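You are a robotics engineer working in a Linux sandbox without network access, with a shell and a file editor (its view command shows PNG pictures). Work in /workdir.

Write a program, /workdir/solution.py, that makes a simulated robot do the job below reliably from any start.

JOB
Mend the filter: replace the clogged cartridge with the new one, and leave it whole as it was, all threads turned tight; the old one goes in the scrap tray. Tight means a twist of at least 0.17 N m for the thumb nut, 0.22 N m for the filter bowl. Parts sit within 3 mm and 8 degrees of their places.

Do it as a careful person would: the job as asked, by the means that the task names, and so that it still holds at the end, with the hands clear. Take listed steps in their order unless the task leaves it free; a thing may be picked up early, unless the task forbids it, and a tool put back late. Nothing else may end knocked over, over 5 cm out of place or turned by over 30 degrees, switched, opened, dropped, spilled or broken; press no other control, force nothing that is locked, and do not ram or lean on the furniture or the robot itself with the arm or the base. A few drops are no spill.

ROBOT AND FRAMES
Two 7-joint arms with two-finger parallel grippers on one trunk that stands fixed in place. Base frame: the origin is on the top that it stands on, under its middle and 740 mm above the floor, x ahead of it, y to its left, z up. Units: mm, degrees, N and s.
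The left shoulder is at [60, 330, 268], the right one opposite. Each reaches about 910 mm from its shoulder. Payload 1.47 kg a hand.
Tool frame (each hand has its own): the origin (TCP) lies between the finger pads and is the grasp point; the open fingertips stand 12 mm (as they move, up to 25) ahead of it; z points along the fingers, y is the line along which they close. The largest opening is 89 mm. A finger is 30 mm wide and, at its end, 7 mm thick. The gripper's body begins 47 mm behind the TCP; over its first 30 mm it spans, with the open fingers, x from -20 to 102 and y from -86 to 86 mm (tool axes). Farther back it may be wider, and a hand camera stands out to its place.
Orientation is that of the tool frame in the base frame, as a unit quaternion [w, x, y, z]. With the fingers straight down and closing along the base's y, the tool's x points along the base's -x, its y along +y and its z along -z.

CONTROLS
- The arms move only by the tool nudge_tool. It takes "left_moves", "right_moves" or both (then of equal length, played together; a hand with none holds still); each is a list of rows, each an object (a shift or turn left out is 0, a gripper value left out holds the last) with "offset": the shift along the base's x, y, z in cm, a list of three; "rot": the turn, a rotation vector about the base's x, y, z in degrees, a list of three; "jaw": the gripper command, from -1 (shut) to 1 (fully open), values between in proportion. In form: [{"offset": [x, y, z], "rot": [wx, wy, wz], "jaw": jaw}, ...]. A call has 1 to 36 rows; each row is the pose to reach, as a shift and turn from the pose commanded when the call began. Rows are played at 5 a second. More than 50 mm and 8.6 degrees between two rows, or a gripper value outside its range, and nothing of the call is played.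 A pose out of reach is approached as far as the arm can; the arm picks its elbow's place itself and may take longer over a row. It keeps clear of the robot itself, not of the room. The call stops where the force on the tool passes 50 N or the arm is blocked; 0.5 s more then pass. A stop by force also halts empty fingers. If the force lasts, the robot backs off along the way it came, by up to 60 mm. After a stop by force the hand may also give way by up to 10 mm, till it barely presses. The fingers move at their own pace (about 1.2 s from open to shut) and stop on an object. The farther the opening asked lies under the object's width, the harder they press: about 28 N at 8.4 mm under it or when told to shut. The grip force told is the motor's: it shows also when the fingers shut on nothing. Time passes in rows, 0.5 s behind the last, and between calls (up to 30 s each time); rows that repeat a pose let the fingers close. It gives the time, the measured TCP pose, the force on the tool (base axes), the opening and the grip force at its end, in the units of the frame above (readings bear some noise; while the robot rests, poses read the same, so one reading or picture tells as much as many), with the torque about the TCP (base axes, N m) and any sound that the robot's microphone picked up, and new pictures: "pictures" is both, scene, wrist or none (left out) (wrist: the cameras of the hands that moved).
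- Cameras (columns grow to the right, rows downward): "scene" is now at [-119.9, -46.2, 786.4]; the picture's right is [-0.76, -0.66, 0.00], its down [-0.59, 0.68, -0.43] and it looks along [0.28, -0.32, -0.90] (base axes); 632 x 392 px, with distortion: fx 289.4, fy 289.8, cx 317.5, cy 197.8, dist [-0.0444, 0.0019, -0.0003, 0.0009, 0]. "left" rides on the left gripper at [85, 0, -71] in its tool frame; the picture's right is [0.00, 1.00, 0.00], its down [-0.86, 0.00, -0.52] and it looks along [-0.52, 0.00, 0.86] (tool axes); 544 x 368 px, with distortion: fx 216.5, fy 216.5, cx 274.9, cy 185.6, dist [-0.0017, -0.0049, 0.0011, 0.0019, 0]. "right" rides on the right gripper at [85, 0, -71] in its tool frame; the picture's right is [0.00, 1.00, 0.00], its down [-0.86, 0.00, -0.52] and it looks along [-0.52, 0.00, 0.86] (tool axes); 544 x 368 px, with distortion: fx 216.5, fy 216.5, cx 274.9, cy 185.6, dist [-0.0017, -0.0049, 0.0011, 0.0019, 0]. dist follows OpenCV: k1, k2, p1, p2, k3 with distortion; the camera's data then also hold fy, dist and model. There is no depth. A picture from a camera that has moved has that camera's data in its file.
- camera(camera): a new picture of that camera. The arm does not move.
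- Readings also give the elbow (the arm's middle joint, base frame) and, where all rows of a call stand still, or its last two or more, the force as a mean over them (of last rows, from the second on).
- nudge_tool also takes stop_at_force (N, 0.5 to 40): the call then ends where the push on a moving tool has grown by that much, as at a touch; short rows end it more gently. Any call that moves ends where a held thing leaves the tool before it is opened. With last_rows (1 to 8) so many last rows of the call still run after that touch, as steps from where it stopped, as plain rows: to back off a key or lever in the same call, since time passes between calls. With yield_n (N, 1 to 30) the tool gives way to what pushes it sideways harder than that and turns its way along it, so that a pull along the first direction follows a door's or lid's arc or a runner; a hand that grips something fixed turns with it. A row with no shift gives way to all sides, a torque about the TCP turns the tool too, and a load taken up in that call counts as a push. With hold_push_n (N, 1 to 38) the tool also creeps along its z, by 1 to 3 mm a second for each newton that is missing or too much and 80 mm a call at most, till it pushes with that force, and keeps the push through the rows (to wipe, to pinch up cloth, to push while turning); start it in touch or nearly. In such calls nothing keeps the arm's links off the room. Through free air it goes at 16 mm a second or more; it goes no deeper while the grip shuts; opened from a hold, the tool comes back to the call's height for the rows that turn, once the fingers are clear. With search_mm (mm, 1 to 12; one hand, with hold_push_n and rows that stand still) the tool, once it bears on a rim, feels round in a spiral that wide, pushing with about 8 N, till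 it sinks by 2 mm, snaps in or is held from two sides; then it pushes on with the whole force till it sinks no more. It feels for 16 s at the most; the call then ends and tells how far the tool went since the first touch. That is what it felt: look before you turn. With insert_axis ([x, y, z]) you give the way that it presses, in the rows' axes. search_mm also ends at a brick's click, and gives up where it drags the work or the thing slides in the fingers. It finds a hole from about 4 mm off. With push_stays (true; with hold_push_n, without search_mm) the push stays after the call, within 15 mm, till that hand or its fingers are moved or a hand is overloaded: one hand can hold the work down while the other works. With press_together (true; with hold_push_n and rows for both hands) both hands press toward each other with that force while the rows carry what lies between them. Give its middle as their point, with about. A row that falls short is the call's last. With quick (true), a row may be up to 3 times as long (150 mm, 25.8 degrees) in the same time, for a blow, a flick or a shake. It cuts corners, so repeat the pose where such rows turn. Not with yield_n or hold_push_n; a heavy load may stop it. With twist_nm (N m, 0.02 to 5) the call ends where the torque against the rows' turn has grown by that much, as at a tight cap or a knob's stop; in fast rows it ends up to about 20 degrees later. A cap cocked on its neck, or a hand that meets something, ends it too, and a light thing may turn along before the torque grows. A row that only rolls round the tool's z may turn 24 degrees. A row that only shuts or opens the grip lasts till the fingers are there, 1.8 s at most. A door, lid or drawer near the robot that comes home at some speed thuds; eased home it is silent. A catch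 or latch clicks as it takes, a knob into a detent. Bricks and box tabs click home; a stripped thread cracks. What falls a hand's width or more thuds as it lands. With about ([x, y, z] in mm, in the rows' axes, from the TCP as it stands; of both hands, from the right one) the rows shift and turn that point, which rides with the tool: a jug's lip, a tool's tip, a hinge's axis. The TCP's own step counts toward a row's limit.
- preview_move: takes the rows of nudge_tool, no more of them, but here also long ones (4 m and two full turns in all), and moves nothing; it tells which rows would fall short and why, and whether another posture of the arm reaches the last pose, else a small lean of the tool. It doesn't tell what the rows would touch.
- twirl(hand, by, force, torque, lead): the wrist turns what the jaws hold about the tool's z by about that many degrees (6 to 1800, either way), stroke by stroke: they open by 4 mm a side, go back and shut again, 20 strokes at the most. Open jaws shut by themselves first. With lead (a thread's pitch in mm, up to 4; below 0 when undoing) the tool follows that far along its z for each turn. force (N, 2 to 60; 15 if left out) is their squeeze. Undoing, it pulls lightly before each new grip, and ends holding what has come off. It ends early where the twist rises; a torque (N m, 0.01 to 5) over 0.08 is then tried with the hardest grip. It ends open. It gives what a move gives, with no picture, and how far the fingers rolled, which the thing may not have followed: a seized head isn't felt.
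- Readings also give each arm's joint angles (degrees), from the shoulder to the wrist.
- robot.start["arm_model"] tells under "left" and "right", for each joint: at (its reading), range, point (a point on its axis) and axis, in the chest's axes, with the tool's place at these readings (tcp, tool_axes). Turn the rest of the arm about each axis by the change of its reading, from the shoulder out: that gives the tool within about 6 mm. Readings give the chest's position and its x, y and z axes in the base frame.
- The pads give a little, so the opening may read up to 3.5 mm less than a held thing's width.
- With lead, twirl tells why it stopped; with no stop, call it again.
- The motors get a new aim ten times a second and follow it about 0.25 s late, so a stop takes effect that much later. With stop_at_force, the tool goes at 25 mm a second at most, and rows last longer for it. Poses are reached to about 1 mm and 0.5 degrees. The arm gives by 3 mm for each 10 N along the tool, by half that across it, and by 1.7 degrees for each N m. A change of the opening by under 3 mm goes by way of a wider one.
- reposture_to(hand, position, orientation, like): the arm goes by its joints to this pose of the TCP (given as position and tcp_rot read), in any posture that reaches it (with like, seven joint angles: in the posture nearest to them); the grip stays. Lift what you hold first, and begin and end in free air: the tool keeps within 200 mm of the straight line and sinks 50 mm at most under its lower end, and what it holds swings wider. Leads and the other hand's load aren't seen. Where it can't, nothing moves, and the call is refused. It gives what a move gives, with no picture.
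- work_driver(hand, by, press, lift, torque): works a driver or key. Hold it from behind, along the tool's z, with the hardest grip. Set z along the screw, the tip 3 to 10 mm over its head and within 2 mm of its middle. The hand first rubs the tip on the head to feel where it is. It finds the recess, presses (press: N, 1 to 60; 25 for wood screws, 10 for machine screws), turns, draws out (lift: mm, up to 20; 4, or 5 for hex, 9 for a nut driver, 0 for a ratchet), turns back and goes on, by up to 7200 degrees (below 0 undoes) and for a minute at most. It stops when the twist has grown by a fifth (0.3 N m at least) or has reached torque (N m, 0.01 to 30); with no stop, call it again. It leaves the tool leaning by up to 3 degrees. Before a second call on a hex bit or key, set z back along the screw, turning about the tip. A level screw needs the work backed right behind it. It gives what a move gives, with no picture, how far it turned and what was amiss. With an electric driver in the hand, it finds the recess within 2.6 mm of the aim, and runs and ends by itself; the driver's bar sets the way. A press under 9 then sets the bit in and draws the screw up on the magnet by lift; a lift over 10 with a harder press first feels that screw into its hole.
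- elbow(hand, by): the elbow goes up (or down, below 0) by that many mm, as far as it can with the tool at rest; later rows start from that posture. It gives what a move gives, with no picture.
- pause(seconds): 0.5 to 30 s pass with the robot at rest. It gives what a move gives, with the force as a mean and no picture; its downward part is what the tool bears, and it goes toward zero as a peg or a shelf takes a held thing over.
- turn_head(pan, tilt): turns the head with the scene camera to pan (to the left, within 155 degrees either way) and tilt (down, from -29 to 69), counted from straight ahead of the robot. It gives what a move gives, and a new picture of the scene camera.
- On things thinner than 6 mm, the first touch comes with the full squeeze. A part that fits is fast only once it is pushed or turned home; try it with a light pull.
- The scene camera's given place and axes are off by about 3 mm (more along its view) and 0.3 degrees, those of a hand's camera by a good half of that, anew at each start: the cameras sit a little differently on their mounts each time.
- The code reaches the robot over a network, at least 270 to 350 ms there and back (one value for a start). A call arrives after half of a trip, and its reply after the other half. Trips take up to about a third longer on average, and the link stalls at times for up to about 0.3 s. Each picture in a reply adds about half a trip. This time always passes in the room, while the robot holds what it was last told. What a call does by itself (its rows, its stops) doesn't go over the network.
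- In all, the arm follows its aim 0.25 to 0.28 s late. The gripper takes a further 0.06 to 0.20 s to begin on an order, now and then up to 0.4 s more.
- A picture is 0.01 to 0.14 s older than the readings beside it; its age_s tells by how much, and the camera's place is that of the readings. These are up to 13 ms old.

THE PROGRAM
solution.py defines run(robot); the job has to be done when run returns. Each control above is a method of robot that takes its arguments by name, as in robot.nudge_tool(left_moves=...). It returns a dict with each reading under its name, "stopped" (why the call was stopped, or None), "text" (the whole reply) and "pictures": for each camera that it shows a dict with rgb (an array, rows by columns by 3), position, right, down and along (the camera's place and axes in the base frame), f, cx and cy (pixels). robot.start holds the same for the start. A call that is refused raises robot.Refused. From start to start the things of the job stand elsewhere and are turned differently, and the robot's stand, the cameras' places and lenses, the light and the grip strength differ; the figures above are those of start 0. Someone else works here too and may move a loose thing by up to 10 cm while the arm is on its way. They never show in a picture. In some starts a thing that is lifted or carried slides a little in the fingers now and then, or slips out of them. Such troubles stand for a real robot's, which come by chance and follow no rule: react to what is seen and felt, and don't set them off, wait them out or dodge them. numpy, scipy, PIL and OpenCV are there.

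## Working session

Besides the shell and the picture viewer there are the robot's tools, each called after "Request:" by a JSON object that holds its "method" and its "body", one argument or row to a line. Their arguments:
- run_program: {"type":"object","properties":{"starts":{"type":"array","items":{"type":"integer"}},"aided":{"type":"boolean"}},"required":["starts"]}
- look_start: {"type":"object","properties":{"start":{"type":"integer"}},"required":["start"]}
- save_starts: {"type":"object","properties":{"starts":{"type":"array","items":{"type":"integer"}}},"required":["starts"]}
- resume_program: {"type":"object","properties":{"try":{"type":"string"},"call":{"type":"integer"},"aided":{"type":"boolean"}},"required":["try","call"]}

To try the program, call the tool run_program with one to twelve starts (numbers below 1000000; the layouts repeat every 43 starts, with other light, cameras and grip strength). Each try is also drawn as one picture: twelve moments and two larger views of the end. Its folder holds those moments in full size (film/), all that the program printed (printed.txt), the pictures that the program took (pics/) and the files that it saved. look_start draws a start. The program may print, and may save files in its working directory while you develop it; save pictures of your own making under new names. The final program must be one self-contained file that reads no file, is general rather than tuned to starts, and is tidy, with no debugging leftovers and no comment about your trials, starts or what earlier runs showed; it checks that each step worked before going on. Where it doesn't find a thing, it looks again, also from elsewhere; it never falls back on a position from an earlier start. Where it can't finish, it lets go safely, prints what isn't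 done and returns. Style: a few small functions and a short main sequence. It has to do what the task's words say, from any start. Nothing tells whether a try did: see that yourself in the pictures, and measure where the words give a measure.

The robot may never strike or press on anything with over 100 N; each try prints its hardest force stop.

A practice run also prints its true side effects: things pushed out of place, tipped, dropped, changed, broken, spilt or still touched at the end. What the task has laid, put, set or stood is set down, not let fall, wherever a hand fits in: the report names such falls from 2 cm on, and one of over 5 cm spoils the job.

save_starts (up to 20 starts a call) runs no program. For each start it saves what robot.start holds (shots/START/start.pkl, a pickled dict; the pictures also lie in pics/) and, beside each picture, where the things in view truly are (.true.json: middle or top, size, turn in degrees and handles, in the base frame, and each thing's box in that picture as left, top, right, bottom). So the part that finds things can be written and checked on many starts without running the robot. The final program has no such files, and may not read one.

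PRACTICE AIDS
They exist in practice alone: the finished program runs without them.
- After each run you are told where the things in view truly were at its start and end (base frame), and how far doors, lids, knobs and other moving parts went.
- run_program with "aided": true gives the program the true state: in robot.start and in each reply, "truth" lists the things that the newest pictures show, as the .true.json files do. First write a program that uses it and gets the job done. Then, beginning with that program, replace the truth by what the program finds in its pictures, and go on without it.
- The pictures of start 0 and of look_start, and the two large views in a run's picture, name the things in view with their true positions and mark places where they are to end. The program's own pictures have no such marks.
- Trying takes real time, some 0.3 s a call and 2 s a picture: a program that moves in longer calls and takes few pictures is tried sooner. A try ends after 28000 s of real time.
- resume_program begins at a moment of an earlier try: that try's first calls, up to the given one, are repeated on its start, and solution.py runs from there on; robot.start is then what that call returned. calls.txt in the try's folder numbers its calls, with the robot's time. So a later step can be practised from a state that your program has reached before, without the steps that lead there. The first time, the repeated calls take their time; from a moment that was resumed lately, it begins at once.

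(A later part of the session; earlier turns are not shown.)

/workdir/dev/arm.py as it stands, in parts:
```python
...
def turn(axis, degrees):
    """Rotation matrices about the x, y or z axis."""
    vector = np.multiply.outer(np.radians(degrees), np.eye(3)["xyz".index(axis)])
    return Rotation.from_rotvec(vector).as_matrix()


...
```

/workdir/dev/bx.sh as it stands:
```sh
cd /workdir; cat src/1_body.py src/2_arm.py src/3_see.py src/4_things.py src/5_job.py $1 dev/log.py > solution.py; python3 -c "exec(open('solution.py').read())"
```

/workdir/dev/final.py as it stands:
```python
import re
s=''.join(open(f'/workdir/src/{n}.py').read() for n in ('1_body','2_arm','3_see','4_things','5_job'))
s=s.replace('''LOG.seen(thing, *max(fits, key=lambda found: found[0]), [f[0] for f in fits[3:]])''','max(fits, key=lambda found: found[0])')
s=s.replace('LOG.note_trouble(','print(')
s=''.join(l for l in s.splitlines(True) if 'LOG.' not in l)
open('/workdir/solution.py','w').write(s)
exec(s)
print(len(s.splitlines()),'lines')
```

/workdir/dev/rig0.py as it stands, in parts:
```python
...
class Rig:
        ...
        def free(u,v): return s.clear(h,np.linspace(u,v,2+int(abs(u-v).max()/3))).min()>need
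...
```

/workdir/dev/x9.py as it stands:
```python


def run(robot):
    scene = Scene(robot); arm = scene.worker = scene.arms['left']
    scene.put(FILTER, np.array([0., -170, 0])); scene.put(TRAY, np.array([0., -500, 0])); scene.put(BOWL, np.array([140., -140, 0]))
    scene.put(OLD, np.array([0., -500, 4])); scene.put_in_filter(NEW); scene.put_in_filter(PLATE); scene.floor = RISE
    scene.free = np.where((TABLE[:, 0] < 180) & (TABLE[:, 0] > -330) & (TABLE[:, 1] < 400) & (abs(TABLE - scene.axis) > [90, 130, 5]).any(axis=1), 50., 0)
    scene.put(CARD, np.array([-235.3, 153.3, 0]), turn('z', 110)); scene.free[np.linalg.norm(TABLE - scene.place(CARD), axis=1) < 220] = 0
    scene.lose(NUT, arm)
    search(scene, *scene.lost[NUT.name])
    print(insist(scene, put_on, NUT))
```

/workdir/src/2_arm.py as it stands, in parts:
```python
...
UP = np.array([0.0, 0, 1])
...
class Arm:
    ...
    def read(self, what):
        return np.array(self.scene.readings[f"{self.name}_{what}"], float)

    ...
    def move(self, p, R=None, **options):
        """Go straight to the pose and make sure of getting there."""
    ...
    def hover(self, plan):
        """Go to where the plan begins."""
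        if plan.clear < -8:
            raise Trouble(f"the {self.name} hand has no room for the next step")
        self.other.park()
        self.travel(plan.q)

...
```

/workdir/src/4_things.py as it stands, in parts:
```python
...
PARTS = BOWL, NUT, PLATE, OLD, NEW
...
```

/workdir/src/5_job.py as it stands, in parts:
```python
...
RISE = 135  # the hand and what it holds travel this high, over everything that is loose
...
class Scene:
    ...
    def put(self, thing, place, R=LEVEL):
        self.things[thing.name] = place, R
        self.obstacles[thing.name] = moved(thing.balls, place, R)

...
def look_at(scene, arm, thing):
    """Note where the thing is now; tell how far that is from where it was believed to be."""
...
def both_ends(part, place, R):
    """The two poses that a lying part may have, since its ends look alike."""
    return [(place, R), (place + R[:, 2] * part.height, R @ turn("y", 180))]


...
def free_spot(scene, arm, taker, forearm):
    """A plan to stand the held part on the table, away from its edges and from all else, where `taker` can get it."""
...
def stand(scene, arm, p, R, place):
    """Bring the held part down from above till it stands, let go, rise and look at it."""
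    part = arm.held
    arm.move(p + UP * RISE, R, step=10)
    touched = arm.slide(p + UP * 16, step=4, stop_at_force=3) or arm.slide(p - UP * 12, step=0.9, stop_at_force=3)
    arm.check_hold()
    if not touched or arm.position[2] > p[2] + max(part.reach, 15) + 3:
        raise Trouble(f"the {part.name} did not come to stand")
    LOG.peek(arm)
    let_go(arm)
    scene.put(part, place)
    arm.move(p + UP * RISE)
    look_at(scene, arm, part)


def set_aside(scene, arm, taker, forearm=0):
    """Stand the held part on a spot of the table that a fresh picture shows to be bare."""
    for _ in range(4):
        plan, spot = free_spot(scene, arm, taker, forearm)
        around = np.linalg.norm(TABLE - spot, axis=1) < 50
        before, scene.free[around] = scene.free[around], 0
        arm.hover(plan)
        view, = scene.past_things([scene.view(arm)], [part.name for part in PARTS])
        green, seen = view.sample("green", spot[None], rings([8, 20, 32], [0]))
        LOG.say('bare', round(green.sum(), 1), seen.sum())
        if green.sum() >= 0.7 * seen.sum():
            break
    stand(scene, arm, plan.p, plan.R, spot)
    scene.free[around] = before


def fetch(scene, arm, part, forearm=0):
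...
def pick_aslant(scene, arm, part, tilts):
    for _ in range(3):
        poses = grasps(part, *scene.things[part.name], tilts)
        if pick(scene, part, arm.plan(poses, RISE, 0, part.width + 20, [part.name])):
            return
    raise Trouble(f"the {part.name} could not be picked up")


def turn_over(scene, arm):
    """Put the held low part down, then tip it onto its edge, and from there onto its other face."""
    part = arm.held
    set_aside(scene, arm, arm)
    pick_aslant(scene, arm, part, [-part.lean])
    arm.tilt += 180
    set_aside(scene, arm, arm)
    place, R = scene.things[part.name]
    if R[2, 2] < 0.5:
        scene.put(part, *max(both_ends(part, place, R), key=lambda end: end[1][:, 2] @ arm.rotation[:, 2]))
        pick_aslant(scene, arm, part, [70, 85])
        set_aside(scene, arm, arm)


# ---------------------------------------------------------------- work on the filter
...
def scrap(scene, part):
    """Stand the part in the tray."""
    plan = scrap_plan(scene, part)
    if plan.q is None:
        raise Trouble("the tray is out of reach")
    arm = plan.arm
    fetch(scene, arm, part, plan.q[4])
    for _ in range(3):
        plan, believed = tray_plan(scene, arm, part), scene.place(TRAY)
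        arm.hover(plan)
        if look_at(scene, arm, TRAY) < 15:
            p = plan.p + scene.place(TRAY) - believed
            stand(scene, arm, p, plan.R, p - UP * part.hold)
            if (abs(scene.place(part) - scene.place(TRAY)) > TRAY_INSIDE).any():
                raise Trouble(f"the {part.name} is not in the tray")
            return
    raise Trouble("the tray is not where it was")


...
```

```bash
cd /workdir; sed -n '66,107p;215,230p' runs/044_start129/log.txt | cut -c1-200
```

```text
seen thumb nut 0.70 [-141.6 -199.4    6.5]   err [-0.6  1.6] tilt 180 
55 t1000 l grip<pick<pick_aslant<turn_over [-140.3 -199.4  161.6] yaw60 tilt0 F [-0.2 -0.2  0.2] Tz 0.03 w 45.1 0.1 q      [20.0, -350.0]
56 t1002 l repose<follow<travel<hover [-216.1 -332.7  220.3] yaw142 tilt22 F [ 0.  -0.6 -0.1] Tz -0.01 w 45.1 0.1 q [70, 68, 84, 66, -62, 72, -81] qerr1    
57 t1005 l repose<follow<travel<hover [-216.2 -243.4  201.9] yaw-142 tilt18 F [ 0.1 -0.6 -0.2] Tz 0.0 w 45.1 0.0 q [65, 51, 69, 83, -34, 67, -11] qerr2    
58 t1007 l repose<follow<travel<hover [-159.  -177.   161.3] yaw-58 tilt22 F [-1.  -0.9  0.2] Tz -0.01 w 45.1 0.0 q [59, 36, 57, 100, -9, 62, 59] qerr1    
59 t1009 l repose<follow<travel<hover [-133.  -202.5  160.8] yaw-20 tilt20 F [-0.3 -0.9  0.1] Tz -0.02 w 45.1 0.1 q [64, 32, 48, 99, -4, 60, 88] qerr2    
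60 camera left view<look_at<pick<pick_aslant 
seen thumb nut 0.75 [-141.4 -198.1    6.5]   err [-0.4  2.9] tilt 180 
61 t1011 l slide<move<pick<pick_aslant [-133.7 -200.8  160. ] yaw-20 tilt20 F [-0.3 -0.5 -0.3] Tz 0.0 w 45.1 0.1 q      [300.0, -100.0]
62 t1017 l slide<move<pick<pick_aslant [-133.6 -200.6   34. ] yaw-20 tilt20 F [-0.3 -0.8 -0.3] Tz 0.0 w 45.1 0.0 q   {'stop_at_force': 4}   [290.0, -100.0]
63 t1019 l slide<pick<pick_aslant<turn_over [-133.3 -201.4   27.5] yaw-20 tilt20 F [-0.2  0.7  1. ] Tz 0.02 w 45.1 0.1 q   {'stop_at_force': 4} STOP 6 (left hand): the force on the tool changed by as 
64 t1020 l slide<move<pick<pick_aslant [-133.4 -201.3   29.6] yaw-20 tilt20 F [-0.2  0.3  0. ] Tz 0.05 w 45.1 0.1 q      [290.0, -100.0]
65 t1022 l grip<shut_on<pick<pick_aslant [-133.4 -201.3   29.5] yaw-20 tilt20 F [-0.1  0.1  0.3] Tz 0.0 w 24.8 27.9 q      [290.0, -100.0]
66 t1026 l slide<move<pick<pick_aslant [-132.8 -201.6  164.4] yaw-20 tilt20 F [ 0.2  0.4 -0.5] Tz -0.02 w 24.8 27.8 q      [300.0, -100.0]
67 camera left peek<pick<pick_aslant<turn_over thumb(-139,-199,141 y-105 t180)
   in hand thumb nut [ 1.7 -0.2  3.9] tilt 180
spot thumb nut [170.  40.   0.] 33 -1 5
68 t1033 l slide<follow<travel<hover [-132.1 -182.   174. ] yaw-59 tilt18 F [-1.1  0.4 -0.6] Tz -0.02 w 24.8 27.8 q      [260.0, -130.0]
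69 t1035 l slide<follow<travel<hover [-111.8 -170.2  177.2] yaw-82 tilt20 F [ 0.   0.3 -0.2] Tz 0.01 w 24.8 27.4 q      [240.0, -160.0]
70 t1036 l repose<follow<travel<hover [-111.8 -170.   177.3] yaw-82 tilt20 F [0.4 0.1 0.3] Tz -0.01 w 24.8 27.7 q [57, 29, 53, 101, -4, 66, 29] qerr1    
71 t1038 l slide<follow<travel<hover [ -73.5 -164.6  185.5] yaw-128 tilt17 F [0.4 0.8 0.1] Tz 0.01 w 24.8 27.4 q      [190.0, -210.0]
72 t1041 l slide<follow<travel<hover [ -43.3 -171.   250.3] yaw-143 tilt20 F [-0.5 -0.3  0.5] Tz 0.0 w 24.8 27.9 q      [170.0, -230.0]
73 t1044 l slide<follow<travel<hover [  18.8 -133.1  215.1] yaw-176 tilt23 F [ 0.1 -0.5 -0.7] Tz 0.02 w 24.8 27.9 q      [130.0, -80.0]
74 t1045 l repose<follow<travel<hover [  19.9 -133.6  217. ] yaw-176 tilt23 F [-0.9  0.4 -0.1] Tz 0.0 w 24.8 27.7 q [24, 18, 68, 110, 5, 72, -87] qerr0    
75 t1048 l slide<follow<travel<hover [  68.9 -104.8  177.2] yaw162 tilt28 F [-0.2 -0.1 -0.4] Tz -0.01 w 24.8 27.9 q      [110.0, -300.0]
76 t1049 l repose<follow<travel<hover [  70.4 -104.7  177. ] yaw161 tilt28 F [-0.5 -0.4  0.5] Tz 0.03 w 24.8 28.0 q [22, 22, 64, 112, 2, 75, -115] qerr0    
77 t1051 l slide<follow<travel<hover [115.1 -69.4 176.1] yaw149 tilt34 F [ 0.5  0.1 -0.8] Tz 0.02 w 24.8 27.6 q      [100.0, -320.0]
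78 t1053 l slide<follow<travel<hover [148.9 -25.8 178. ] yaw143 tilt46 F [-1.   0.2  0.4] Tz -0.02 w 24.8 27.8 q      [100.0, -330.0]
79 t1054 l repose<follow<travel<hover [148.7 -25.7 176.8] yaw143 tilt46 F [0.7 0.3 0.2] Tz 0.01 w 24.8 27.5 q [17, 29, 56, 107, 1, 96, -141] qerr1    
80 t1057 l slide<follow<travel<hover [186.8  25.4 149.9] yaw140 tilt60 F [-0.2 -0.3 -0.2] Tz -0.03 w 24.8 27.3 q      [90.0, -350.0]
81 camera left view<set_aside<turn_over<start_thread thumb(170,39,139 y50 t100)
bare 4.0 4
82 t1058 l slide<move<stand<set_aside [186.8  26.6 149. ] yaw140 tilt60 F [-0.4  0.4 -1. ] Tz 0.0 w 24.8 27.3 q      [90.0, -350.0]
83 t1066 l slide<stand<set_aside<turn_over [185.8  25.9  30.2] yaw140 tilt60 F [ 0.  -0.5 -0.1] Tz 0.0 w 24.8 27.3 q   {'stop_at_force': 3}   [70.0, -360.0]
84 t1068 l slide<stand<set_aside<turn_over [186.4  25.1  25.6] yaw140 tilt60 F [ 0.5 -0.6  1. ] Tz -0.04 w 24.8 27.9 q   {'stop_at_force': 3} STOP 8 (left hand): the force on the tool changed by as mu
85 camera left peek<stand<set_aside<turn_over thumb(170,39,15 y50 t100)
   in hand thumb nut [1.6 0.1 3.5] tilt 100
86 t1070 l grip<let_go<stand<set_aside [186.4  25.1  25.5] yaw140 tilt60 F [-0.1 -0.1 -0. ] Tz 0.02 w 40.9 0.1 q      [70.0, -360.0]
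87 t1072 l slide<move<stand<set_aside [186.1  26.1 150.3] yaw140 tilt60 F [0.8 0.4 0.6] Tz 0.01 w 40.9 0.0 q      [90.0, -350.0]
88 camera left view<look_at<stand<set_aside thumb(170,34,13 y48 t90)
seen thumb nut 0.36 [171.2  33.5   6.5]   err [ 1.2 -0.5] tilt 90 BAD
TROUBLE the thumb nut is not where it was
seen thumb nut 0.71 [-141.9 -198.8    6.5]   err [-1.9  1.2] tilt 180 
177 t1270 l grip<pick<pick_aslant<turn_over [-139.4 -199.9  161.6] yaw60 tilt0 F [0.2 0.3 0.3] Tz 0.0 w 45.6 0.0 q      [20.0, -350.0]
178 t1272 l repose<follow<travel<hover [ -91.4 -258.1  272.8] yaw118 tilt6 F [ 1.2 -1.  -0.2] Tz 0.0 w 45.6 0.0 q [57, 56, 90, 78, -62, 94, -106] qerr1    
179 t1274 l repose<follow<travel<hover [ -64.2 -272.7  429.6] yaw175 tilt17 F [-0.4 -0.3 -0.3] Tz 0.02 w 45.6 0.1 q [59, 40, 85, 62, -54, 95, -61] qerr1    
180 t1276 l repose<follow<travel<hover [-131.9 -226.8  291. ] yaw-127 tilt7 F [0.1 0.1 0.4] Tz 0.03 w 45.6 0.1 q [60, 36, 68, 80, -28, 81, -1] qerr2    
181 t1278 l repose<follow<travel<hover [-141.9 -168.1  166.9] yaw-55 tilt24 F [0.4 0.4 0.2] Tz -0.01 w 45.6 0.1 q [59, 35, 55, 98, -6, 68, 60] qerr0    
182 t1280 l repose<follow<travel<hover [-133.3 -201.3  160.4] yaw-20 tilt20 F [ 0.1 -0.6 -0.9] Tz 0.01 w 45.6 0.0 q [63, 32, 49, 99, -4, 60, 89] qerr2    
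183 camera left view<look_at<pick<pick_aslant 
seen thumb nut 0.75 [-141.2 -197.2    6.5]   err [-1.2  2.8] tilt 180 
184 t1281 l slide<move<pick<pick_aslant [-133.3 -200.4  160.2] yaw-20 tilt20 F [-0.8 -0.5 -0.2] Tz 0.0 w 45.6 0.0 q      [300.0, -100.0]
185 t1288 l slide<move<pick<pick_aslant [-133.5 -200.4   33.6] yaw-20 tilt20 F [-0.2 -0.7 -1.1] Tz 0.0 w 45.6 0.1 q   {'stop_at_force': 4}   [290.0, -100.0]
186 t1290 l slide<pick<pick_aslant<turn_over [-133.5 -200.4   27.2] yaw-20 tilt20 F [0.6 0.4 2.8] Tz 0.01 w 45.0 0.1 q   {'stop_at_force': 4}   [290.0, -100.0]
187 t1292 l grip<shut_on<pick<pick_aslant [-133.4 -200.    28. ] yaw-20 tilt20 F [0.7 1.5 5.8] Tz 0.0 w 0.1 21.8 q      [290.0, -100.0]
TROUBLE the fingers missed the thumb nut
188 t1294 l grip<retreat<insist [-133.4 -199.9   28.8] yaw-20 tilt20 F [0.1 0.5 2.1] Tz 0.03 w 14.2 0.0 q      [290.0, -100.0]
189 t1302 l slide<retreat<insist [-133.8 -200.5  201.8] yaw-20 tilt20 F [0.1 0.6 0.3] Tz 0.0 w 14.2 0.0 q   {'stop_at_force': 12}   [300.0, -90.0]
```

```bash
cd /workdir; python3 - <<'E'
p='src/5_job.py'; s=open(p).read()
s=s.replace('''    """Bring the held part down from above till it stands, let go, rise and look at it."""''','''    """Bring the held part down from above till it stands, let go and rise."""''')
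s=s.replace('''    arm.move(p + UP * RISE)
    look_at(scene, arm, part)


def set_aside(scene, arm, taker, forearm=0):
    """Stand the held part on a spot of the table that a fresh picture shows to be bare."""
    for _ in range(4):''','''    arm.move(p + UP * RISE)


def set_aside(scene, arm, taker, forearm=0):
    """Stand the held part on a spot of the table that a fresh picture shows to be bare, and see that it is there."""
    part = arm.held
    for _ in range(4):''')
s=s.replace("[part.name for part in PARTS])\n        green","[each.name for each in PARTS])\n        green")
s=s.replace('''    scene.free[around] = before
''','''    scene.free[around] = before
    look_at(scene, arm, part)
''')
s=s.replace('''            stand(scene, arm, p, plan.R, p - UP * part.hold)
''','''            stand(scene, arm, p, plan.R, p - UP * part.hold)
            look_at(scene, arm, part)
''')
s=s.replace('''    arm.tilt += 180
    set_aside(scene, arm, arm)
    place, R = scene.things[part.name]
    if R[2, 2] < 0.5:
        scene.put(part, *max(both_ends(part, place, R), key=lambda end: end[1][:, 2] @ arm.rotation[:, 2]))
        pick_aslant(scene, arm, part, [70, 85])
        set_aside(scene, arm, arm)
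''','''    arm.tilt += 180
    plan, spot = free_spot(scene, arm, arm, 0)
    arm.hover(plan)
    stand(scene, arm, plan.p, plan.R, spot)
    R = turn("z", arm.yaw) @ turn("y", 90)
    scene.put(part, spot + UP * part.width / 2 - R[:, 2] * part.height / 2, R)
    pick_aslant(scene, arm, part, [58, 70])
    set_aside(scene, arm, arm)
''')
open(p,'w').write(s)
E
diff src/5_job.py src_bak5/5_job.py | head -120; sh dev/bx.sh dev/x9.py
```

```text
170,174d169
< def both_ends(part, place, R):
<     """The two poses that a lying part may have, since its ends look alike."""
<     return [(place, R), (place + R[:, 2] * part.height, R @ turn("y", 180))]
< 
< 
187,188c182,183
<         if part is not BOWL:
<             ends = both_ends(part, place, R)
---
>         if part is not BOWL:  # the others are alike at both ends
>             ends.append((place + R[:, 2] * part.height, R @ turn("y", 180)))
254,255c249
<     best = -np.inf, None, None
<     lean = max(part.lean, min(abs(arm.tilt) - 45, 60))  # a low part tips flat from 45 degrees
---
>     best, lean = (-np.inf, None, None), max(part.lean, abs(arm.tilt) - 45)  # a low part falls flat from 45 degrees
271c265
<     """Bring the held part down from above till it stands, let go and rise."""
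---
>     """Bring the held part down from above till it stands, let go, rise and look at it."""
281a276
>     look_at(scene, arm, part)
285,286c280
<     """Stand the held part on a spot of the table that a fresh picture shows to be bare, and see that it is there."""
<     part = arm.held
---
>     """Stand the held part on a spot of the table that a fresh picture shows to be bare."""
292c286
<         view, = scene.past_things([scene.view(arm)], [each.name for each in PARTS])
---
>         view, = scene.past_things([scene.view(arm)], [part.name for part in PARTS])
299d292
<     look_at(scene, arm, part)
321,343d313
< def pick_aslant(scene, arm, part, tilts):
<     for _ in range(3):
<         poses = grasps(part, *scene.things[part.name], tilts)
<         if pick(scene, part, arm.plan(poses, RISE, 0, part.width + 20, [part.name])):
<             return
<     raise Trouble(f"the {part.name} could not be picked up")
< 
< 
< def turn_over(scene, arm):
<     """Put the held low part down, then tip it onto its edge, and from there onto its other face."""
<     part = arm.held
<     set_aside(scene, arm, arm)
<     pick_aslant(scene, arm, part, [-part.lean])
<     arm.tilt += 180
<     plan, spot = free_spot(scene, arm, arm, 0)
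<     arm.hover(plan)
<     stand(scene, arm, plan.p, plan.R, spot)
<     R = turn("z", arm.yaw) @ turn("y", 90)
<     scene.put(part, spot + UP * part.width / 2 - R[:, 2] * part.height / 2, R)
<     pick_aslant(scene, arm, part, [58, 70])
<     set_aside(scene, arm, arm)
< 
< 
432,438c402,403
<     sunk = arm.position[2] < part.seat + part.hold + 3
<     if held_fast(arm):
<         return
<     if sunk and part is NUT:  # upside down, it slides over the thread
<         arm.move(scene.axis + UP * part.over, step=5, stop_at_force=15)
<         turn_over(scene, arm)
<     raise Trouble(f"the thread of the {part.name} did not take")
---
>     if not held_fast(arm):
>         raise Trouble(f"the thread of the {part.name} did not take")
556d520
<             look_at(scene, arm, part)
601c565
<     for scene.attempt in range(9):
---
>     for scene.attempt in range(6):
```

Request:
{"method": "resume_program", "body": {
  "try": "042_start129",
  "call": 356,
  "aided": true
}}

```text
start 129: the program ran to its end; ended at 1966 s after 495 calls; force stops 0; side effects: none; picture: runs/045_start129/film.png
truly, at the start (base frame, mm): new cartridge middle [109.0, 79.0, 35.0], turned 99.0 degrees; seal plate middle [0.0, -170.0, 137.0], turned 90.0 degrees; thumb nut middle [0.0, -170.0, 149.0], turned 90.0 degrees; filter bowl middle [0.0, -170.0, 109.0], turned 90.0 degrees; clogged cartridge middle [0.0, -170.0, 97.0], turned 90.0 degrees; scrap tray top [0.0, -500.0, 4.0], turned 90.0 degrees
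truly, at the end (base frame, mm): new cartridge middle [0.0, -170.0, 97.0], turned -6.0 degrees; seal plate middle [0.0, -169.0, 137.0], turned -8.0 degrees; thumb nut middle [0.0, -170.0, 149.0], turned 89.0 degrees; filter bowl middle [140.0, -140.0, 59.0], turned -116.0 degrees; clogged cartridge middle [-3.0, -499.0, 39.0], turned -134.0 degrees; scrap tray top [0.0, -500.0, 4.0], turned 90.0 degrees; scrap tray middle [0.0, -500.0, 20.0], turned 90.0 degrees; leaflet middle [-247.0, 127.0, 133.0], turned 110.0 degrees
True
```

```bash
cd /workdir; grep -nE "^(TROUBLE|seen|spot|fetch)|peek" runs/045_start129/log.txt | cut -c1-170 | sed -n 1,140p
```

```text
14:seen thumb nut 0.75 [-132.5 -213.8    6.5]  [75. 62.] err [0.5 2.2] tilt 180 
15:fetch thumb nut left 28.0 45 [ 54.4  64.2  87.5  91.9 -64.2  86.9   5. ]
20:seen thumb nut 0.62 [-132.9 -214.     6.5]   err [0.1 2. ] tilt 180 
30:27 camera left peek<pick<fetch<put_on thumb(-133,-213,141 y99 t180)
40:35 camera left peek<lower_onto<put_on<insist thumb(0,-170,183 y49 t180)
43:37 camera left peek<lower_onto<put_on<insist thumb(0,-170,150 y49 t180)
46:39 camera left peek<start_thread<put_on<insist new c(0,-170,97 y-5 t0) seal (1,-169,138 y-2 t0) thumb(0,-170,150 y-101 t180)
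50:spot thumb nut [-140. -200.    0.] 40 32 1
60:50 camera left peek<stand<set_aside<turn_over thumb(-140,-201,7 y-106 t180)
65:seen thumb nut 0.67 [-140.9 -199.6    6.5]   err [-0.9  1.4] tilt 180 
73:seen thumb nut 0.75 [-140.9 -198.1    6.5]   err [-0.9  2.9] tilt 180 
80:67 camera left peek<pick<pick_aslant<turn_over thumb(-139,-199,141 y-106 t180)
82:spot thumb nut [170.  40.   0.] 33 -1 5
97:82 camera left peek<stand<turn_over<start_thread thumb(170,40,14 y55 t101)
116:seen thumb nut 0.61 [173.8  37.8  12.5] lying  err [ 0.8 -1.2] tilt 90 
122:105 camera left peek<pick<pick_aslant<turn_over thumb(172,39,148 y52 t90)
124:spot thumb nut [-140. -200.    0.] 34 12 1
161:TROUBLE the thumb nut is not in the left hand
178:seen thumb nut 0.61 [ -57.5 -193.8    6.5]  [61. 51.] err [-0.5  0.2] tilt 160 
179:fetch thumb nut left 16.1 0 [ 61.   54.   75.4  87.  -59.4  98.9 -20. ]
183:seen thumb nut 0.43 [ -54.4 -191.5    6.5]   err [2.6 2.5] tilt 160 
190:166 camera left peek<pick<fetch<put_on thumb(-57,-193,145 y119 t161)
192:spot thumb nut [-130. -250.    0.] 26 23 1
203:176 camera left peek<stand<set_aside<fetch thumb(-128,-248,10 y-20 t161)
208:seen thumb nut 0.69 [-129.4 -247.8    6.5]   err [-1.4  0.2] tilt 180 
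209:fetch thumb nut left 11.8 45 [  62.8   52.1   69.2   84.   -49.1   77.6 -105. ]
214:seen thumb nut 0.56 [-128.8 -247.1    6.5]   err [-0.8  0.9] tilt 180 
220:TROUBLE the fingers missed the thumb nut
234:seen thumb nut 0.78 [ -71.9 -308.8    6.5]  [78. 68.] err [-0.9  2.2] tilt 180 
235:fetch thumb nut right 33.0 0 [-149.7  -57.5  -32.9  164.   -21.8   90.    20. ]
252:seen thumb nut 0.66 [ -73.1 -312.2    6.5]   err [-2.1 -1.2] tilt 180 
259:224 camera right peek<pick<fetch<put_on thumb(-71,-312,142 y-6 t180)
261:spot thumb nut [170.  40.   0.] 29 29 1
287:249 camera right peek<stand<set_aside<fetch thumb(170,40,7 y-115 t177)
292:seen thumb nut 0.53 [169.   43.1   6.5]   err [-1.   3.1] tilt 177 
293:fetch thumb nut left 15.6 45 [ 60.3 -28.    8.8 154.4   5.1  53.4  85. ]
302:seen thumb nut 0.67 [169.4  41.2   6.5]   err [-0.6  1.2] tilt 177 
313:271 camera left peek<pick<fetch<put_on thumb(169,41,143 y-115 t180)
328:284 camera left peek<lower_onto<put_on<insist thumb(-1,-171,185 y55 t180) scrap(0,-500,20 y90 t0)
331:286 camera left peek<lower_onto<put_on<insist thumb(0,-171,160 y55 t180)
334:288 camera left peek<lower_onto<put_on<insist seal (1,-170,138 y-2 t0) thumb(-1,-170,150 y55 t180)
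337:290 camera left peek<start_thread<put_on<insist new c(0,-170,97 y-6 t0) seal (0,-169,138 y-8 t0) thumb(0,-170,150 y-95 t180)
341:spot thumb nut [-130. -250.    0.] 24 18 1
351:301 camera left peek<stand<set_aside<turn_over thumb(-130,-250,7 y-99 t180)
356:seen thumb nut 0.66 [-131.  -248.8    6.5]   err [-1.   1.2] tilt 180 
361:seen thumb nut 0.70 [-131.  -248.8    6.5]   err [-1.   1.2] tilt 180 
368:315 camera left peek<pick<pick_aslant<turn_over thumb(-132,-248,142 y-100 t180)
370:spot thumb nut [170.  40.   0.] 27 -1 4
384:329 camera left peek<stand<turn_over<start_thread thumb(170,40,13 y2 t100) scrap(0,-500,4 y90 t0)
403:seen thumb nut 0.64 [173.1  37.5  12.5] lying  err [ 0.1 -0.5] tilt 90 
411:354 camera left peek<pick<pick_aslant<turn_over thumb(174,39,145 y25 t90)
413:spot thumb nut [-130. -150.    0.] 26 6 3
428:368 camera left peek<stand<set_aside<turn_over thumb(-133,-152,16 y-180 t43)
433:seen thumb nut 0.72 [-128.1 -149.     6.5]   err [0.9 1. ] tilt 0 
434:TROUBLE the thread of the thumb nut did not take
436:fetch thumb nut left 21.3 45 [-134.1  -74.2  -79.9  106.9  -71.9   94.7   55. ]
445:seen thumb nut 0.72 [-126.9 -147.8    6.5]   err [2.1 2.2] tilt 0 
455:390 camera left peek<pick<fetch<put_on thumb(-127,-147,142 y-174 t0)
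469:402 camera left peek<lower_onto<put_on<insist thumb(0,-170,185 y111 t0)
472:404 camera left peek<lower_onto<put_on<insist thumb(0,-170,155 y111 t0)
475:406 camera left peek<start_thread<put_on<insist thumb(0,-170,155 y-39 t0)
553:483 camera left peek<bears<tighten<put_on seal (0,-169,137 y-8 t0) thumb(0,-170,149 y94 t0)
558:488 camera left peek<bears<tighten<put_on thumb(0,-170,149 y89 t0)
566:495 camera left peek<put_on<insist 
```

```bash
cd /workdir; rm -rf src_bak6; cp -r src src_bak6; python3 dev/final.py; cp solution.py dev/final_v3.py; awk 'length>120' solution.py; grep -nE "LOG|print|truth|open\(" solution.py; python3 -m pyflakes solution.py 2>&1 | head; wc -l solution.py; python3 -c "import solution"; diff dev/final_v2.py solution.py | grep -c '^[<>]'
```

```text
1259 lines
1235:            print(f"Trouble: {trouble}.")
1259:    print("Not done: " + "; ".join(map(": ".join, undone)) if undone else "The filter is mended.")
python3.13: No module named pyflakes
1259 solution.py
164
```

Request:
{"method": "run_program", "body": {
  "starts": [301,345,390,436,481,526,571,616,664,709,755,800]
}}

```text
start 301: the program ran to its end; ended at 1276 s after 563 calls; force stops 0; side effects: none; picture: runs/046_start301/film.png
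truly, at the start (base frame, mm): new cartridge middle [109.0, 79.0, 35.0], turned 99.0 degrees; seal plate middle [0.0, -170.0, 137.0], turned 90.0 degrees; thumb nut middle [0.0, -170.0, 149.0], turned 90.0 degrees; filter bowl middle [0.0, -170.0, 109.0], turned 90.0 degrees; clogged cartridge middle [0.0, -170.0, 97.0], turned 90.0 degrees
truly, at the end (base frame, mm): new cartridge middle [0.0, -170.0, 97.0], turned -4.0 degrees; seal plate middle [0.0, -170.0, 137.0], turned 4.0 degrees; thumb nut middle [0.0, -170.0, 149.0], turned 46.0 degrees; filter bowl middle [0.0, -170.0, 109.0], turned -63.0 degrees
The filter is mended.

start 345: the program ran to its end; ended at 1201 s after 532 calls; force stops 0; side effects: none; picture: runs/046_start345/film.png
truly, at the start (base frame, mm): new cartridge middle [235.0, 207.0, 35.0], turned 140.0 degrees; filter bowl middle [150.0, 180.0, 109.0], turned 90.0 degrees; clogged cartridge middle [150.0, 180.0, 97.0], turned 90.0 degrees; scrap tray top [150.0, -150.0, 4.0], turned 90.0 degrees
truly, at the end (base frame, mm): new cartridge middle [150.0, 180.0, 97.0], turned 137.0 degrees; seal plate middle [150.0, 181.0, 137.0], turned 25.0 degrees; thumb nut middle [150.0, 180.0, 149.0], turned -116.0 degrees; filter bowl middle [150.0, 180.0, 109.0], turned -109.0 degrees; clogged cartridge middle [147.0, -147.0, 39.0], turned 110.0 degrees; scrap tray top [150.0, -150.0, 4.0], turned 90.0 degrees
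The filter is mended.

start 390: the program ran to its end; ended at 1309 s after 583 calls; force stops 0; side effects: none; picture: runs/046_start390/film.png
truly, at the start (base frame, mm): new cartridge middle [121.0, 7.0, 35.0], turned -127.0 degrees; seal plate middle [100.0, 170.0, 137.0], turned -90.0 degrees; thumb nut middle [100.0, 170.0, 149.0], turned -90.0 degrees; filter bowl middle [100.0, 170.0, 109.0], turned -90.0 degrees; clogged cartridge middle [100.0, 170.0, 97.0], turned -90.0 degrees; scrap tray top [100.0, 500.0, 4.0], turned -90.0 degrees; leaflet middle [360.0, -172.0, 133.0], turned -81.0 degrees
truly, at the end (base frame, mm): new cartridge middle [100.0, 170.0, 97.0], turned -70.0 degrees; seal plate middle [99.0, 170.0, 137.0], turned 105.0 degrees; thumb nut middle [100.0, 170.0, 149.0], turned -165.0 degrees; filter bowl middle [100.0, 170.0, 109.0], turned 17.0 degrees; clogged cartridge middle [102.0, 497.0, 39.0], turned 51.0 degrees; scrap tray top [100.0, 500.0, 4.0], turned -90.0 degrees
The filter is mended.

start 436: the program ran to its end; ended at 1322 s after 583 calls; force stops 0; side effects: none; picture: runs/046_start436/film.png
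truly, at the start (base frame, mm): new cartridge middle [132.0, -82.0, 35.0], turned -101.0 degrees; seal plate middle [0.0, -170.0, 137.0], turned 90.0 degrees; thumb nut middle [0.0, -170.0, 149.0], turned 90.0 degrees; filter bowl middle [0.0, -170.0, 109.0], turned 90.0 degrees; clogged cartridge middle [0.0, -170.0, 97.0], turned 90.0 degrees
truly, at the end (base frame, mm): new cartridge middle [0.0, -170.0, 97.0], turned -100.0 degrees; seal plate middle [-1.0, -170.0, 137.0], turned 85.0 degrees; thumb nut middle [0.0, -170.0, 149.0], turned 165.0 degrees; filter bowl middle [0.0, -170.0, 109.0], turned 76.0 degrees; clogged cartridge middle [-1.0, -502.0, 39.0], turned -110.0 degrees
Trouble: the fingers missed the thumb nut.
The filter is mended.

start 481: the program ran to its end; ended at 1197 s after 514 calls; force stops 0; side effects: none; picture: runs/046_start481/film.png
truly, at the start (base frame, mm): new cartridge middle [210.0, 358.0, 35.0], turned -82.0 degrees; seal plate middle [150.0, 180.0, 137.0], turned 90.0 degrees; thumb nut middle [150.0, 180.0, 149.0], turned 90.0 degrees; filter bowl middle [150.0, 180.0, 109.0], turned 90.0 degrees; clogged cartridge middle [150.0, 180.0, 97.0], turned 90.0 degrees
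truly, at the end (base frame, mm): new cartridge middle [150.0, 180.0, 97.0], turned 14.0 degrees; seal plate middle [150.0, 181.0, 137.0], turned 107.0 degrees; thumb nut middle [150.0, 180.0, 149.0], turned -8.0 degrees; filter bowl middle [150.0, 180.0, 109.0], turned -155.0 degrees; clogged cartridge middle [168.0, -120.0, 39.0], turned 70.0 degrees; scrap tray top [150.0, -150.0, 4.0], turned 90.0 degrees
Trouble: the thumb nut is not in the right hand.
The filter is mended.

start 526: the program ran to its end; ended at 1291 s after 567 calls; force stops 0; side effects: none; picture: runs/046_start526/film.png
truly, at the start (base frame, mm): new cartridge middle [174.0, -267.0, 35.0], turned 126.0 degrees; seal plate middle [100.0, -170.0, 137.0], turned 90.0 degrees; thumb nut middle [100.0, -170.0, 149.0], turned 90.0 degrees; filter bowl middle [100.0, -170.0, 109.0], turned 90.0 degrees; clogged cartridge middle [100.0, -170.0, 97.0], turned 90.0 degrees; scrap tray top [100.0, -500.0, 4.0], turned 90.0 degrees
truly, at the end (base frame, mm): new cartridge middle [100.0, -170.0, 97.0], turned 145.0 degrees; seal plate middle [100.0, -170.0, 137.0], turned 63.0 degrees; thumb nut middle [100.0, -170.0, 149.0], turned -65.0 degrees; filter bowl middle [100.0, -170.0, 109.0], turned -107.0 degrees; clogged cartridge middle [100.0, -503.0, 39.0], turned -71.0 degrees; scrap tray top [100.0, -500.0, 4.0], turned 90.0 degrees
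The filter is mended.

start 571: the program ran to its end; ended at 1366 s after 622 calls; force stops 0; side effects: none; picture: runs/046_start571/film.png
truly, at the start (base frame, mm): new cartridge middle [207.0, -50.0, 35.0], turned -54.0 degrees; seal plate middle [150.0, -220.0, 137.0], turned 90.0 degrees; thumb nut middle [150.0, -220.0, 149.0], turned 90.0 degrees; filter bowl middle [150.0, -220.0, 109.0], turned 90.0 degrees; clogged cartridge middle [150.0, -220.0, 97.0], turned 90.0 degrees; scrap tray top [150.0, -550.0, 4.0], turned 90.0 degrees; scrap tray middle [150.0, -550.0, 20.0], turned 90.0 degrees
truly, at the end (base frame, mm): new cartridge middle [150.0, -220.0, 97.0], turned -158.0 degrees; seal plate middle [151.0, -220.0, 137.0], turned 64.0 degrees; thumb nut middle [150.0, -220.0, 149.0], turned 68.0 degrees; filter bowl middle [150.0, -220.0, 109.0], turned 150.0 degrees; clogged cartridge middle [149.0, -550.0, 39.0], turned 4.0 degrees; scrap tray top [150.0, -550.0, 4.0], turned 90.0 degrees
The filter is mended.

start 616: the program ran to its end; ended at 1430 s after 657 calls; force stops 0; side effects: none; picture: runs/046_start616/film.png
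truly, at the start (base frame, mm): new cartridge middle [127.0, -7.0, 35.0], turned 57.0 degrees; seal plate middle [150.0, 220.0, 137.0], turned -90.0 degrees; thumb nut middle [150.0, 220.0, 149.0], turned -90.0 degrees; filter bowl middle [150.0, 220.0, 109.0], turned -90.0 degrees; clogged cartridge middle [150.0, 220.0, 97.0], turned -90.0 degrees; scrap tray top [150.0, 550.0, 4.0], turned -90.0 degrees; leaflet middle [416.0, -133.0, 133.0], turned -96.0 degrees
truly, at the end (base frame, mm): new cartridge middle [150.0, 220.0, 97.0], turned 33.0 degrees; seal plate middle [149.0, 221.0, 137.0], turned -135.0 degrees; thumb nut middle [150.0, 220.0, 149.0], turned 169.0 degrees; filter bowl middle [150.0, 220.0, 109.0], turned -150.0 degrees; clogged cartridge middle [152.0, 550.0, 39.0], turned 27.0 degrees
The filter is mended.

start 664: the program ran to its end; ended at 1167 s after 506 calls; force stops 0; side effects: none; picture: runs/046_start664/film.png
truly, at the start (base frame, mm): new cartridge middle [220.0, -330.0, 35.0], turned -151.0 degrees; seal plate middle [150.0, -180.0, 137.0], turned -90.0 degrees; thumb nut middle [150.0, -180.0, 149.0], turned -90.0 degrees; filter bowl middle [150.0, -180.0, 109.0], turned -90.0 degrees; clogged cartridge middle [150.0, -180.0, 97.0], turned -90.0 degrees; scrap tray top [150.0, 150.0, 4.0], turned -90.0 degrees; leaflet middle [429.0, -394.0, 133.0], turned -93.0 degrees
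truly, at the end (base frame, mm): new cartridge middle [150.0, -180.0, 97.0], turned 163.0 degrees; seal plate middle [150.0, -180.0, 137.0], turned -75.0 degrees; thumb nut middle [150.0, -180.0, 149.0], turned -28.0 degrees; filter bowl middle [150.0, -180.0, 109.0], turned 74.0 degrees; clogged cartridge middle [167.0, 117.0, 39.0], turned -66.0 degrees
The filter is mended.

start 709: the program ran to its end; ended at 1174 s after 519 calls; force stops 0; side effects: none; picture: runs/046_start709/film.png
truly, at the start (base frame, mm): new cartridge middle [218.0, -302.0, 35.0], turned -95.0 degrees; seal plate middle [150.0, -180.0, 137.0], turned -90.0 degrees; thumb nut middle [150.0, -180.0, 149.0], turned -90.0 degrees; filter bowl middle [150.0, -180.0, 109.0], turned -90.0 degrees; clogged cartridge middle [150.0, -180.0, 97.0], turned -90.0 degrees; scrap tray top [150.0, 150.0, 4.0], turned -90.0 degrees; leaflet middle [449.0, -373.0, 133.0], turned -77.0 degrees; scrap tray middle [150.0, 150.0, 20.0], turned -90.0 degrees
truly, at the end (base frame, mm): new cartridge middle [150.0, -180.0, 97.0], turned -140.0 degrees; seal plate middle [150.0, -179.0, 137.0], turned -93.0 degrees; thumb nut middle [150.0, -180.0, 149.0], turned 11.0 degrees; filter bowl middle [150.0, -180.0, 109.0], turned 93.0 degrees; clogged cartridge middle [169.0, 116.0, 39.0], turned -70.0 degrees; scrap tray top [150.0, 150.0, 4.0], turned -90.0 degrees
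The filter is mended.

start 755: the program ran to its end; ended at 1186 s after 529 calls; force stops 0; side effects: none; picture: runs/046_start755/film.png
truly, at the start (base frame, mm): new cartridge middle [126.0, 69.0, 35.0], turned -173.0 degrees; seal plate middle [200.0, -220.0, 137.0], turned 90.0 degrees; thumb nut middle [200.0, -220.0, 149.0], turned 90.0 degrees; filter bowl middle [200.0, -220.0, 109.0], turned 90.0 degrees; clogged cartridge middle [200.0, -220.0, 97.0], turned 90.0 degrees; scrap tray top [200.0, -550.0, 4.0], turned 90.0 degrees
truly, at the end (base frame, mm): new cartridge middle [200.0, -220.0, 97.0], turned 168.0 degrees; seal plate middle [201.0, -220.0, 137.0], turned 66.0 degrees; thumb nut middle [200.0, -220.0, 149.0], turned 178.0 degrees; filter bowl middle [200.0, -220.0, 109.0], turned -149.0 degrees; clogged cartridge middle [200.0, -550.0, 39.0], turned -49.0 degrees; scrap tray top [200.0, -550.0, 4.0], turned 90.0 degrees
The filter is mended.

start 800: the program ran to its end; ended at 1211 s after 507 calls; force stops 0; side effects: none; picture: runs/046_start800/film.png
truly, at the start (base frame, mm): new cartridge middle [67.0, -128.0, 35.0], turned 34.0 degrees; seal plate middle [150.0, -180.0, 137.0], turned -90.0 degrees; thumb nut middle [150.0, -180.0, 149.0], turned -90.0 degrees; filter bowl middle [150.0, -180.0, 109.0], turned -90.0 degrees; clogged cartridge middle [150.0, -180.0, 97.0], turned -90.0 degrees; leaflet middle [421.0, -504.0, 133.0], turned -89.0 degrees
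truly, at the end (base frame, mm): new cartridge middle [150.0, -180.0, 97.0], turned 87.0 degrees; seal plate middle [149.0, -179.0, 137.0], turned -93.0 degrees; thumb nut middle [150.0, -180.0, 149.0], turned 12.0 degrees; filter bowl middle [150.0, -180.0, 109.0], turned 53.0 degrees; clogged cartridge middle [167.0, 116.0, 39.0], turned -70.0 degrees; scrap tray top [150.0, 150.0, 4.0], turned -90.0 degrees
Trouble: the fingers missed the new cartridge.
The filter is mended.
```

View /workdir/runs/046_start301/film.png

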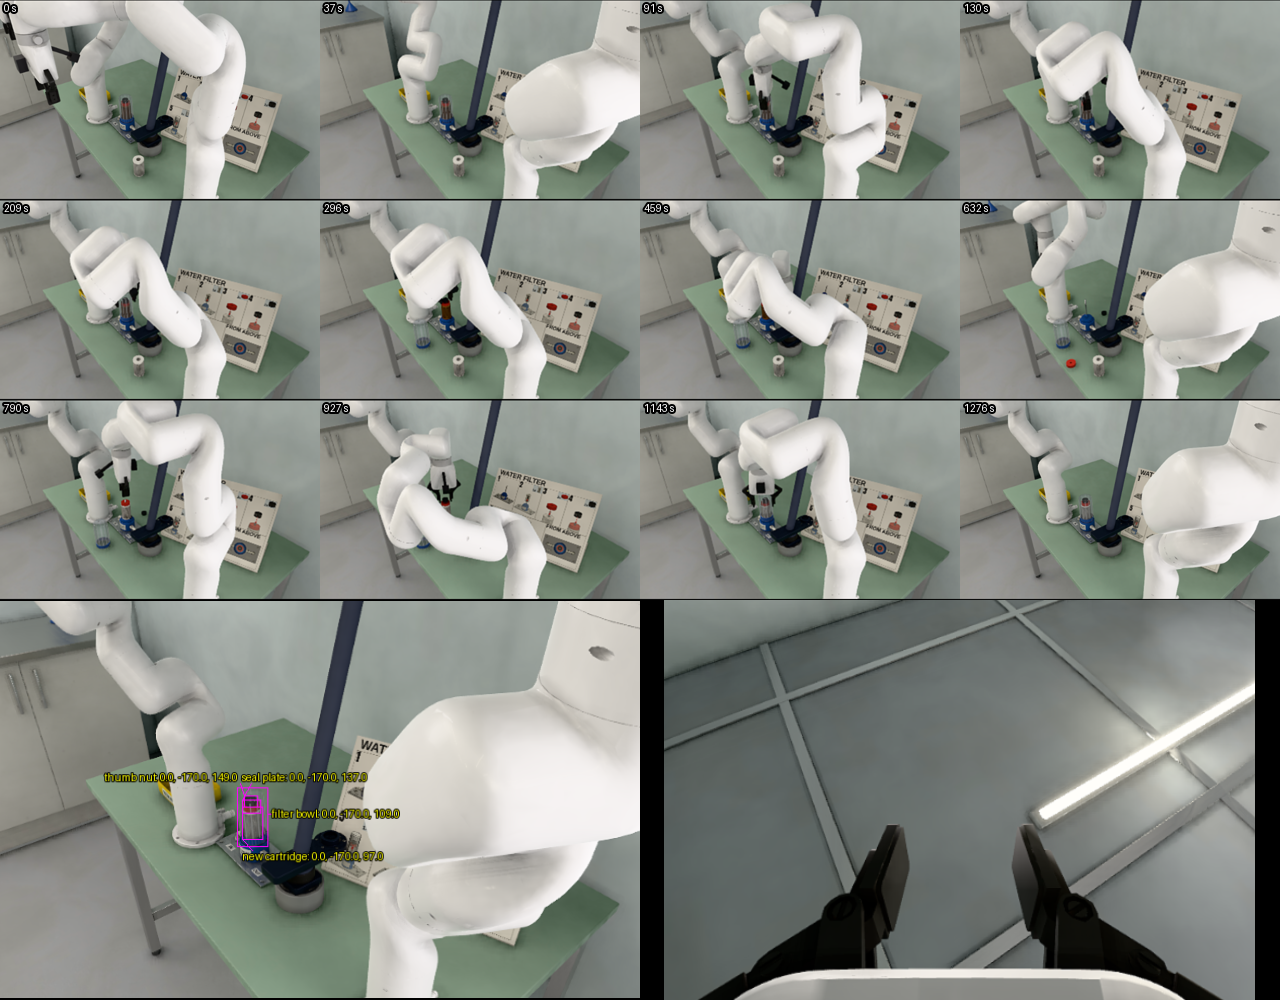

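```bash
cd /workdir; ls runs/046_start301 runs/046_start301/pics | head -70; grep -n camera runs/046_start301/calls.txt | cut -c1-140; grep -n camera runs/046_start481/calls.txt | cut -c1-140
```

```text
runs/046_start301:
calls.txt
film
film.png
pics
printed.txt
solution.py

runs/046_start301/pics:
000_left.json
000_left.png
000_right.json
000_right.png
000_scene.json
000_scene.png
011_left.json
011_left.png
015_left.json
015_left.png
027_right.json
027_right.png
031_right.json
031_right.png
045_left.json
045_left.png
145_left.json
145_left.png
152_left.json
152_left.png
259_left.json
259_left.png
266_left.json
266_left.png
293_left.json
293_left.png
300_left.json
300_left.png
341_right.json
341_right.png
348_right.json
348_right.png
360_left.json
360_left.png
388_left.json
388_left.png
421_left.json
421_left.png
538_left.json
538_left.png
9:9 16.3 s camera
12:12 20.1 s camera
21:21 39.3 s camera
24:24 43.7 s camera
34:34 72.6 s camera
115:115 240.9 s camera
121:121 259.2 s camera
218:218 450.8 s camera
224:224 468.8 s camera
249:249 512.3 s camera
256:256 531.5 s camera
294:294 613.0 s camera
301:301 632.4 s camera
312:312 652.9 s camera
338:338 724.6 s camera
369:369 795.9 s camera
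481:481 1053.0 s camera
7:7 13.5 s camera
11:11 19.2 s camera
20:20 38.4 s camera
23:23 43.5 s camera
27:27 57.1 s camera
96:96 204.6 s camera
102:102 222.7 s camera
192:192 409.5 s camera
195:195 413.6 s camera
199:199 420.4 s camera
216:216 454.1 s camera
222:222 472.0 s camera
238:238 513.4 s camera
244:244 531.2 s camera
250:250 540.9 s camera
264:264 576.6 s camera
270:270 594.5 s camera
273:273 599.5 s camera
304:304 678.9 s camera
330:330 757.9 s camera
441:441 1011.9 s camera
```

```bash
cd /workdir; ls runs/046_start481/pics | grep png | tr '\n' ' '; python3 - <<'E'
from PIL import Image
import glob
fs=['runs/046_start301/pics/348_right.png']+sorted(glob.glob('runs/046_start481/pics/*.png'))[10:13]
print(fs)
W=Image.new('RGB',(1088,736))
for i,f in enumerate(fs): W.paste(Image.open(f),(544*(i%2),368*(i//2)))
W.save('v.png')
E
```

```text
000_left.png 000_right.png 000_scene.png 009_left.png 014_left.png 026_right.png 030_right.png 036_right.png 123_right.png 131_right.png 232_right.png 235_right.png 239_right.png 258_right.png 264_right.png 282_right.png 289_right.png 295_right.png 310_right.png 317_right.png 320_right.png 353_right.png 381_right.png 498_right.png ['runs/046_start301/pics/348_right.png', 'runs/046_start481/pics/232_right.png', 'runs/046_start481/pics/235_right.png', 'runs/046_start481/pics/239_right.png']
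```

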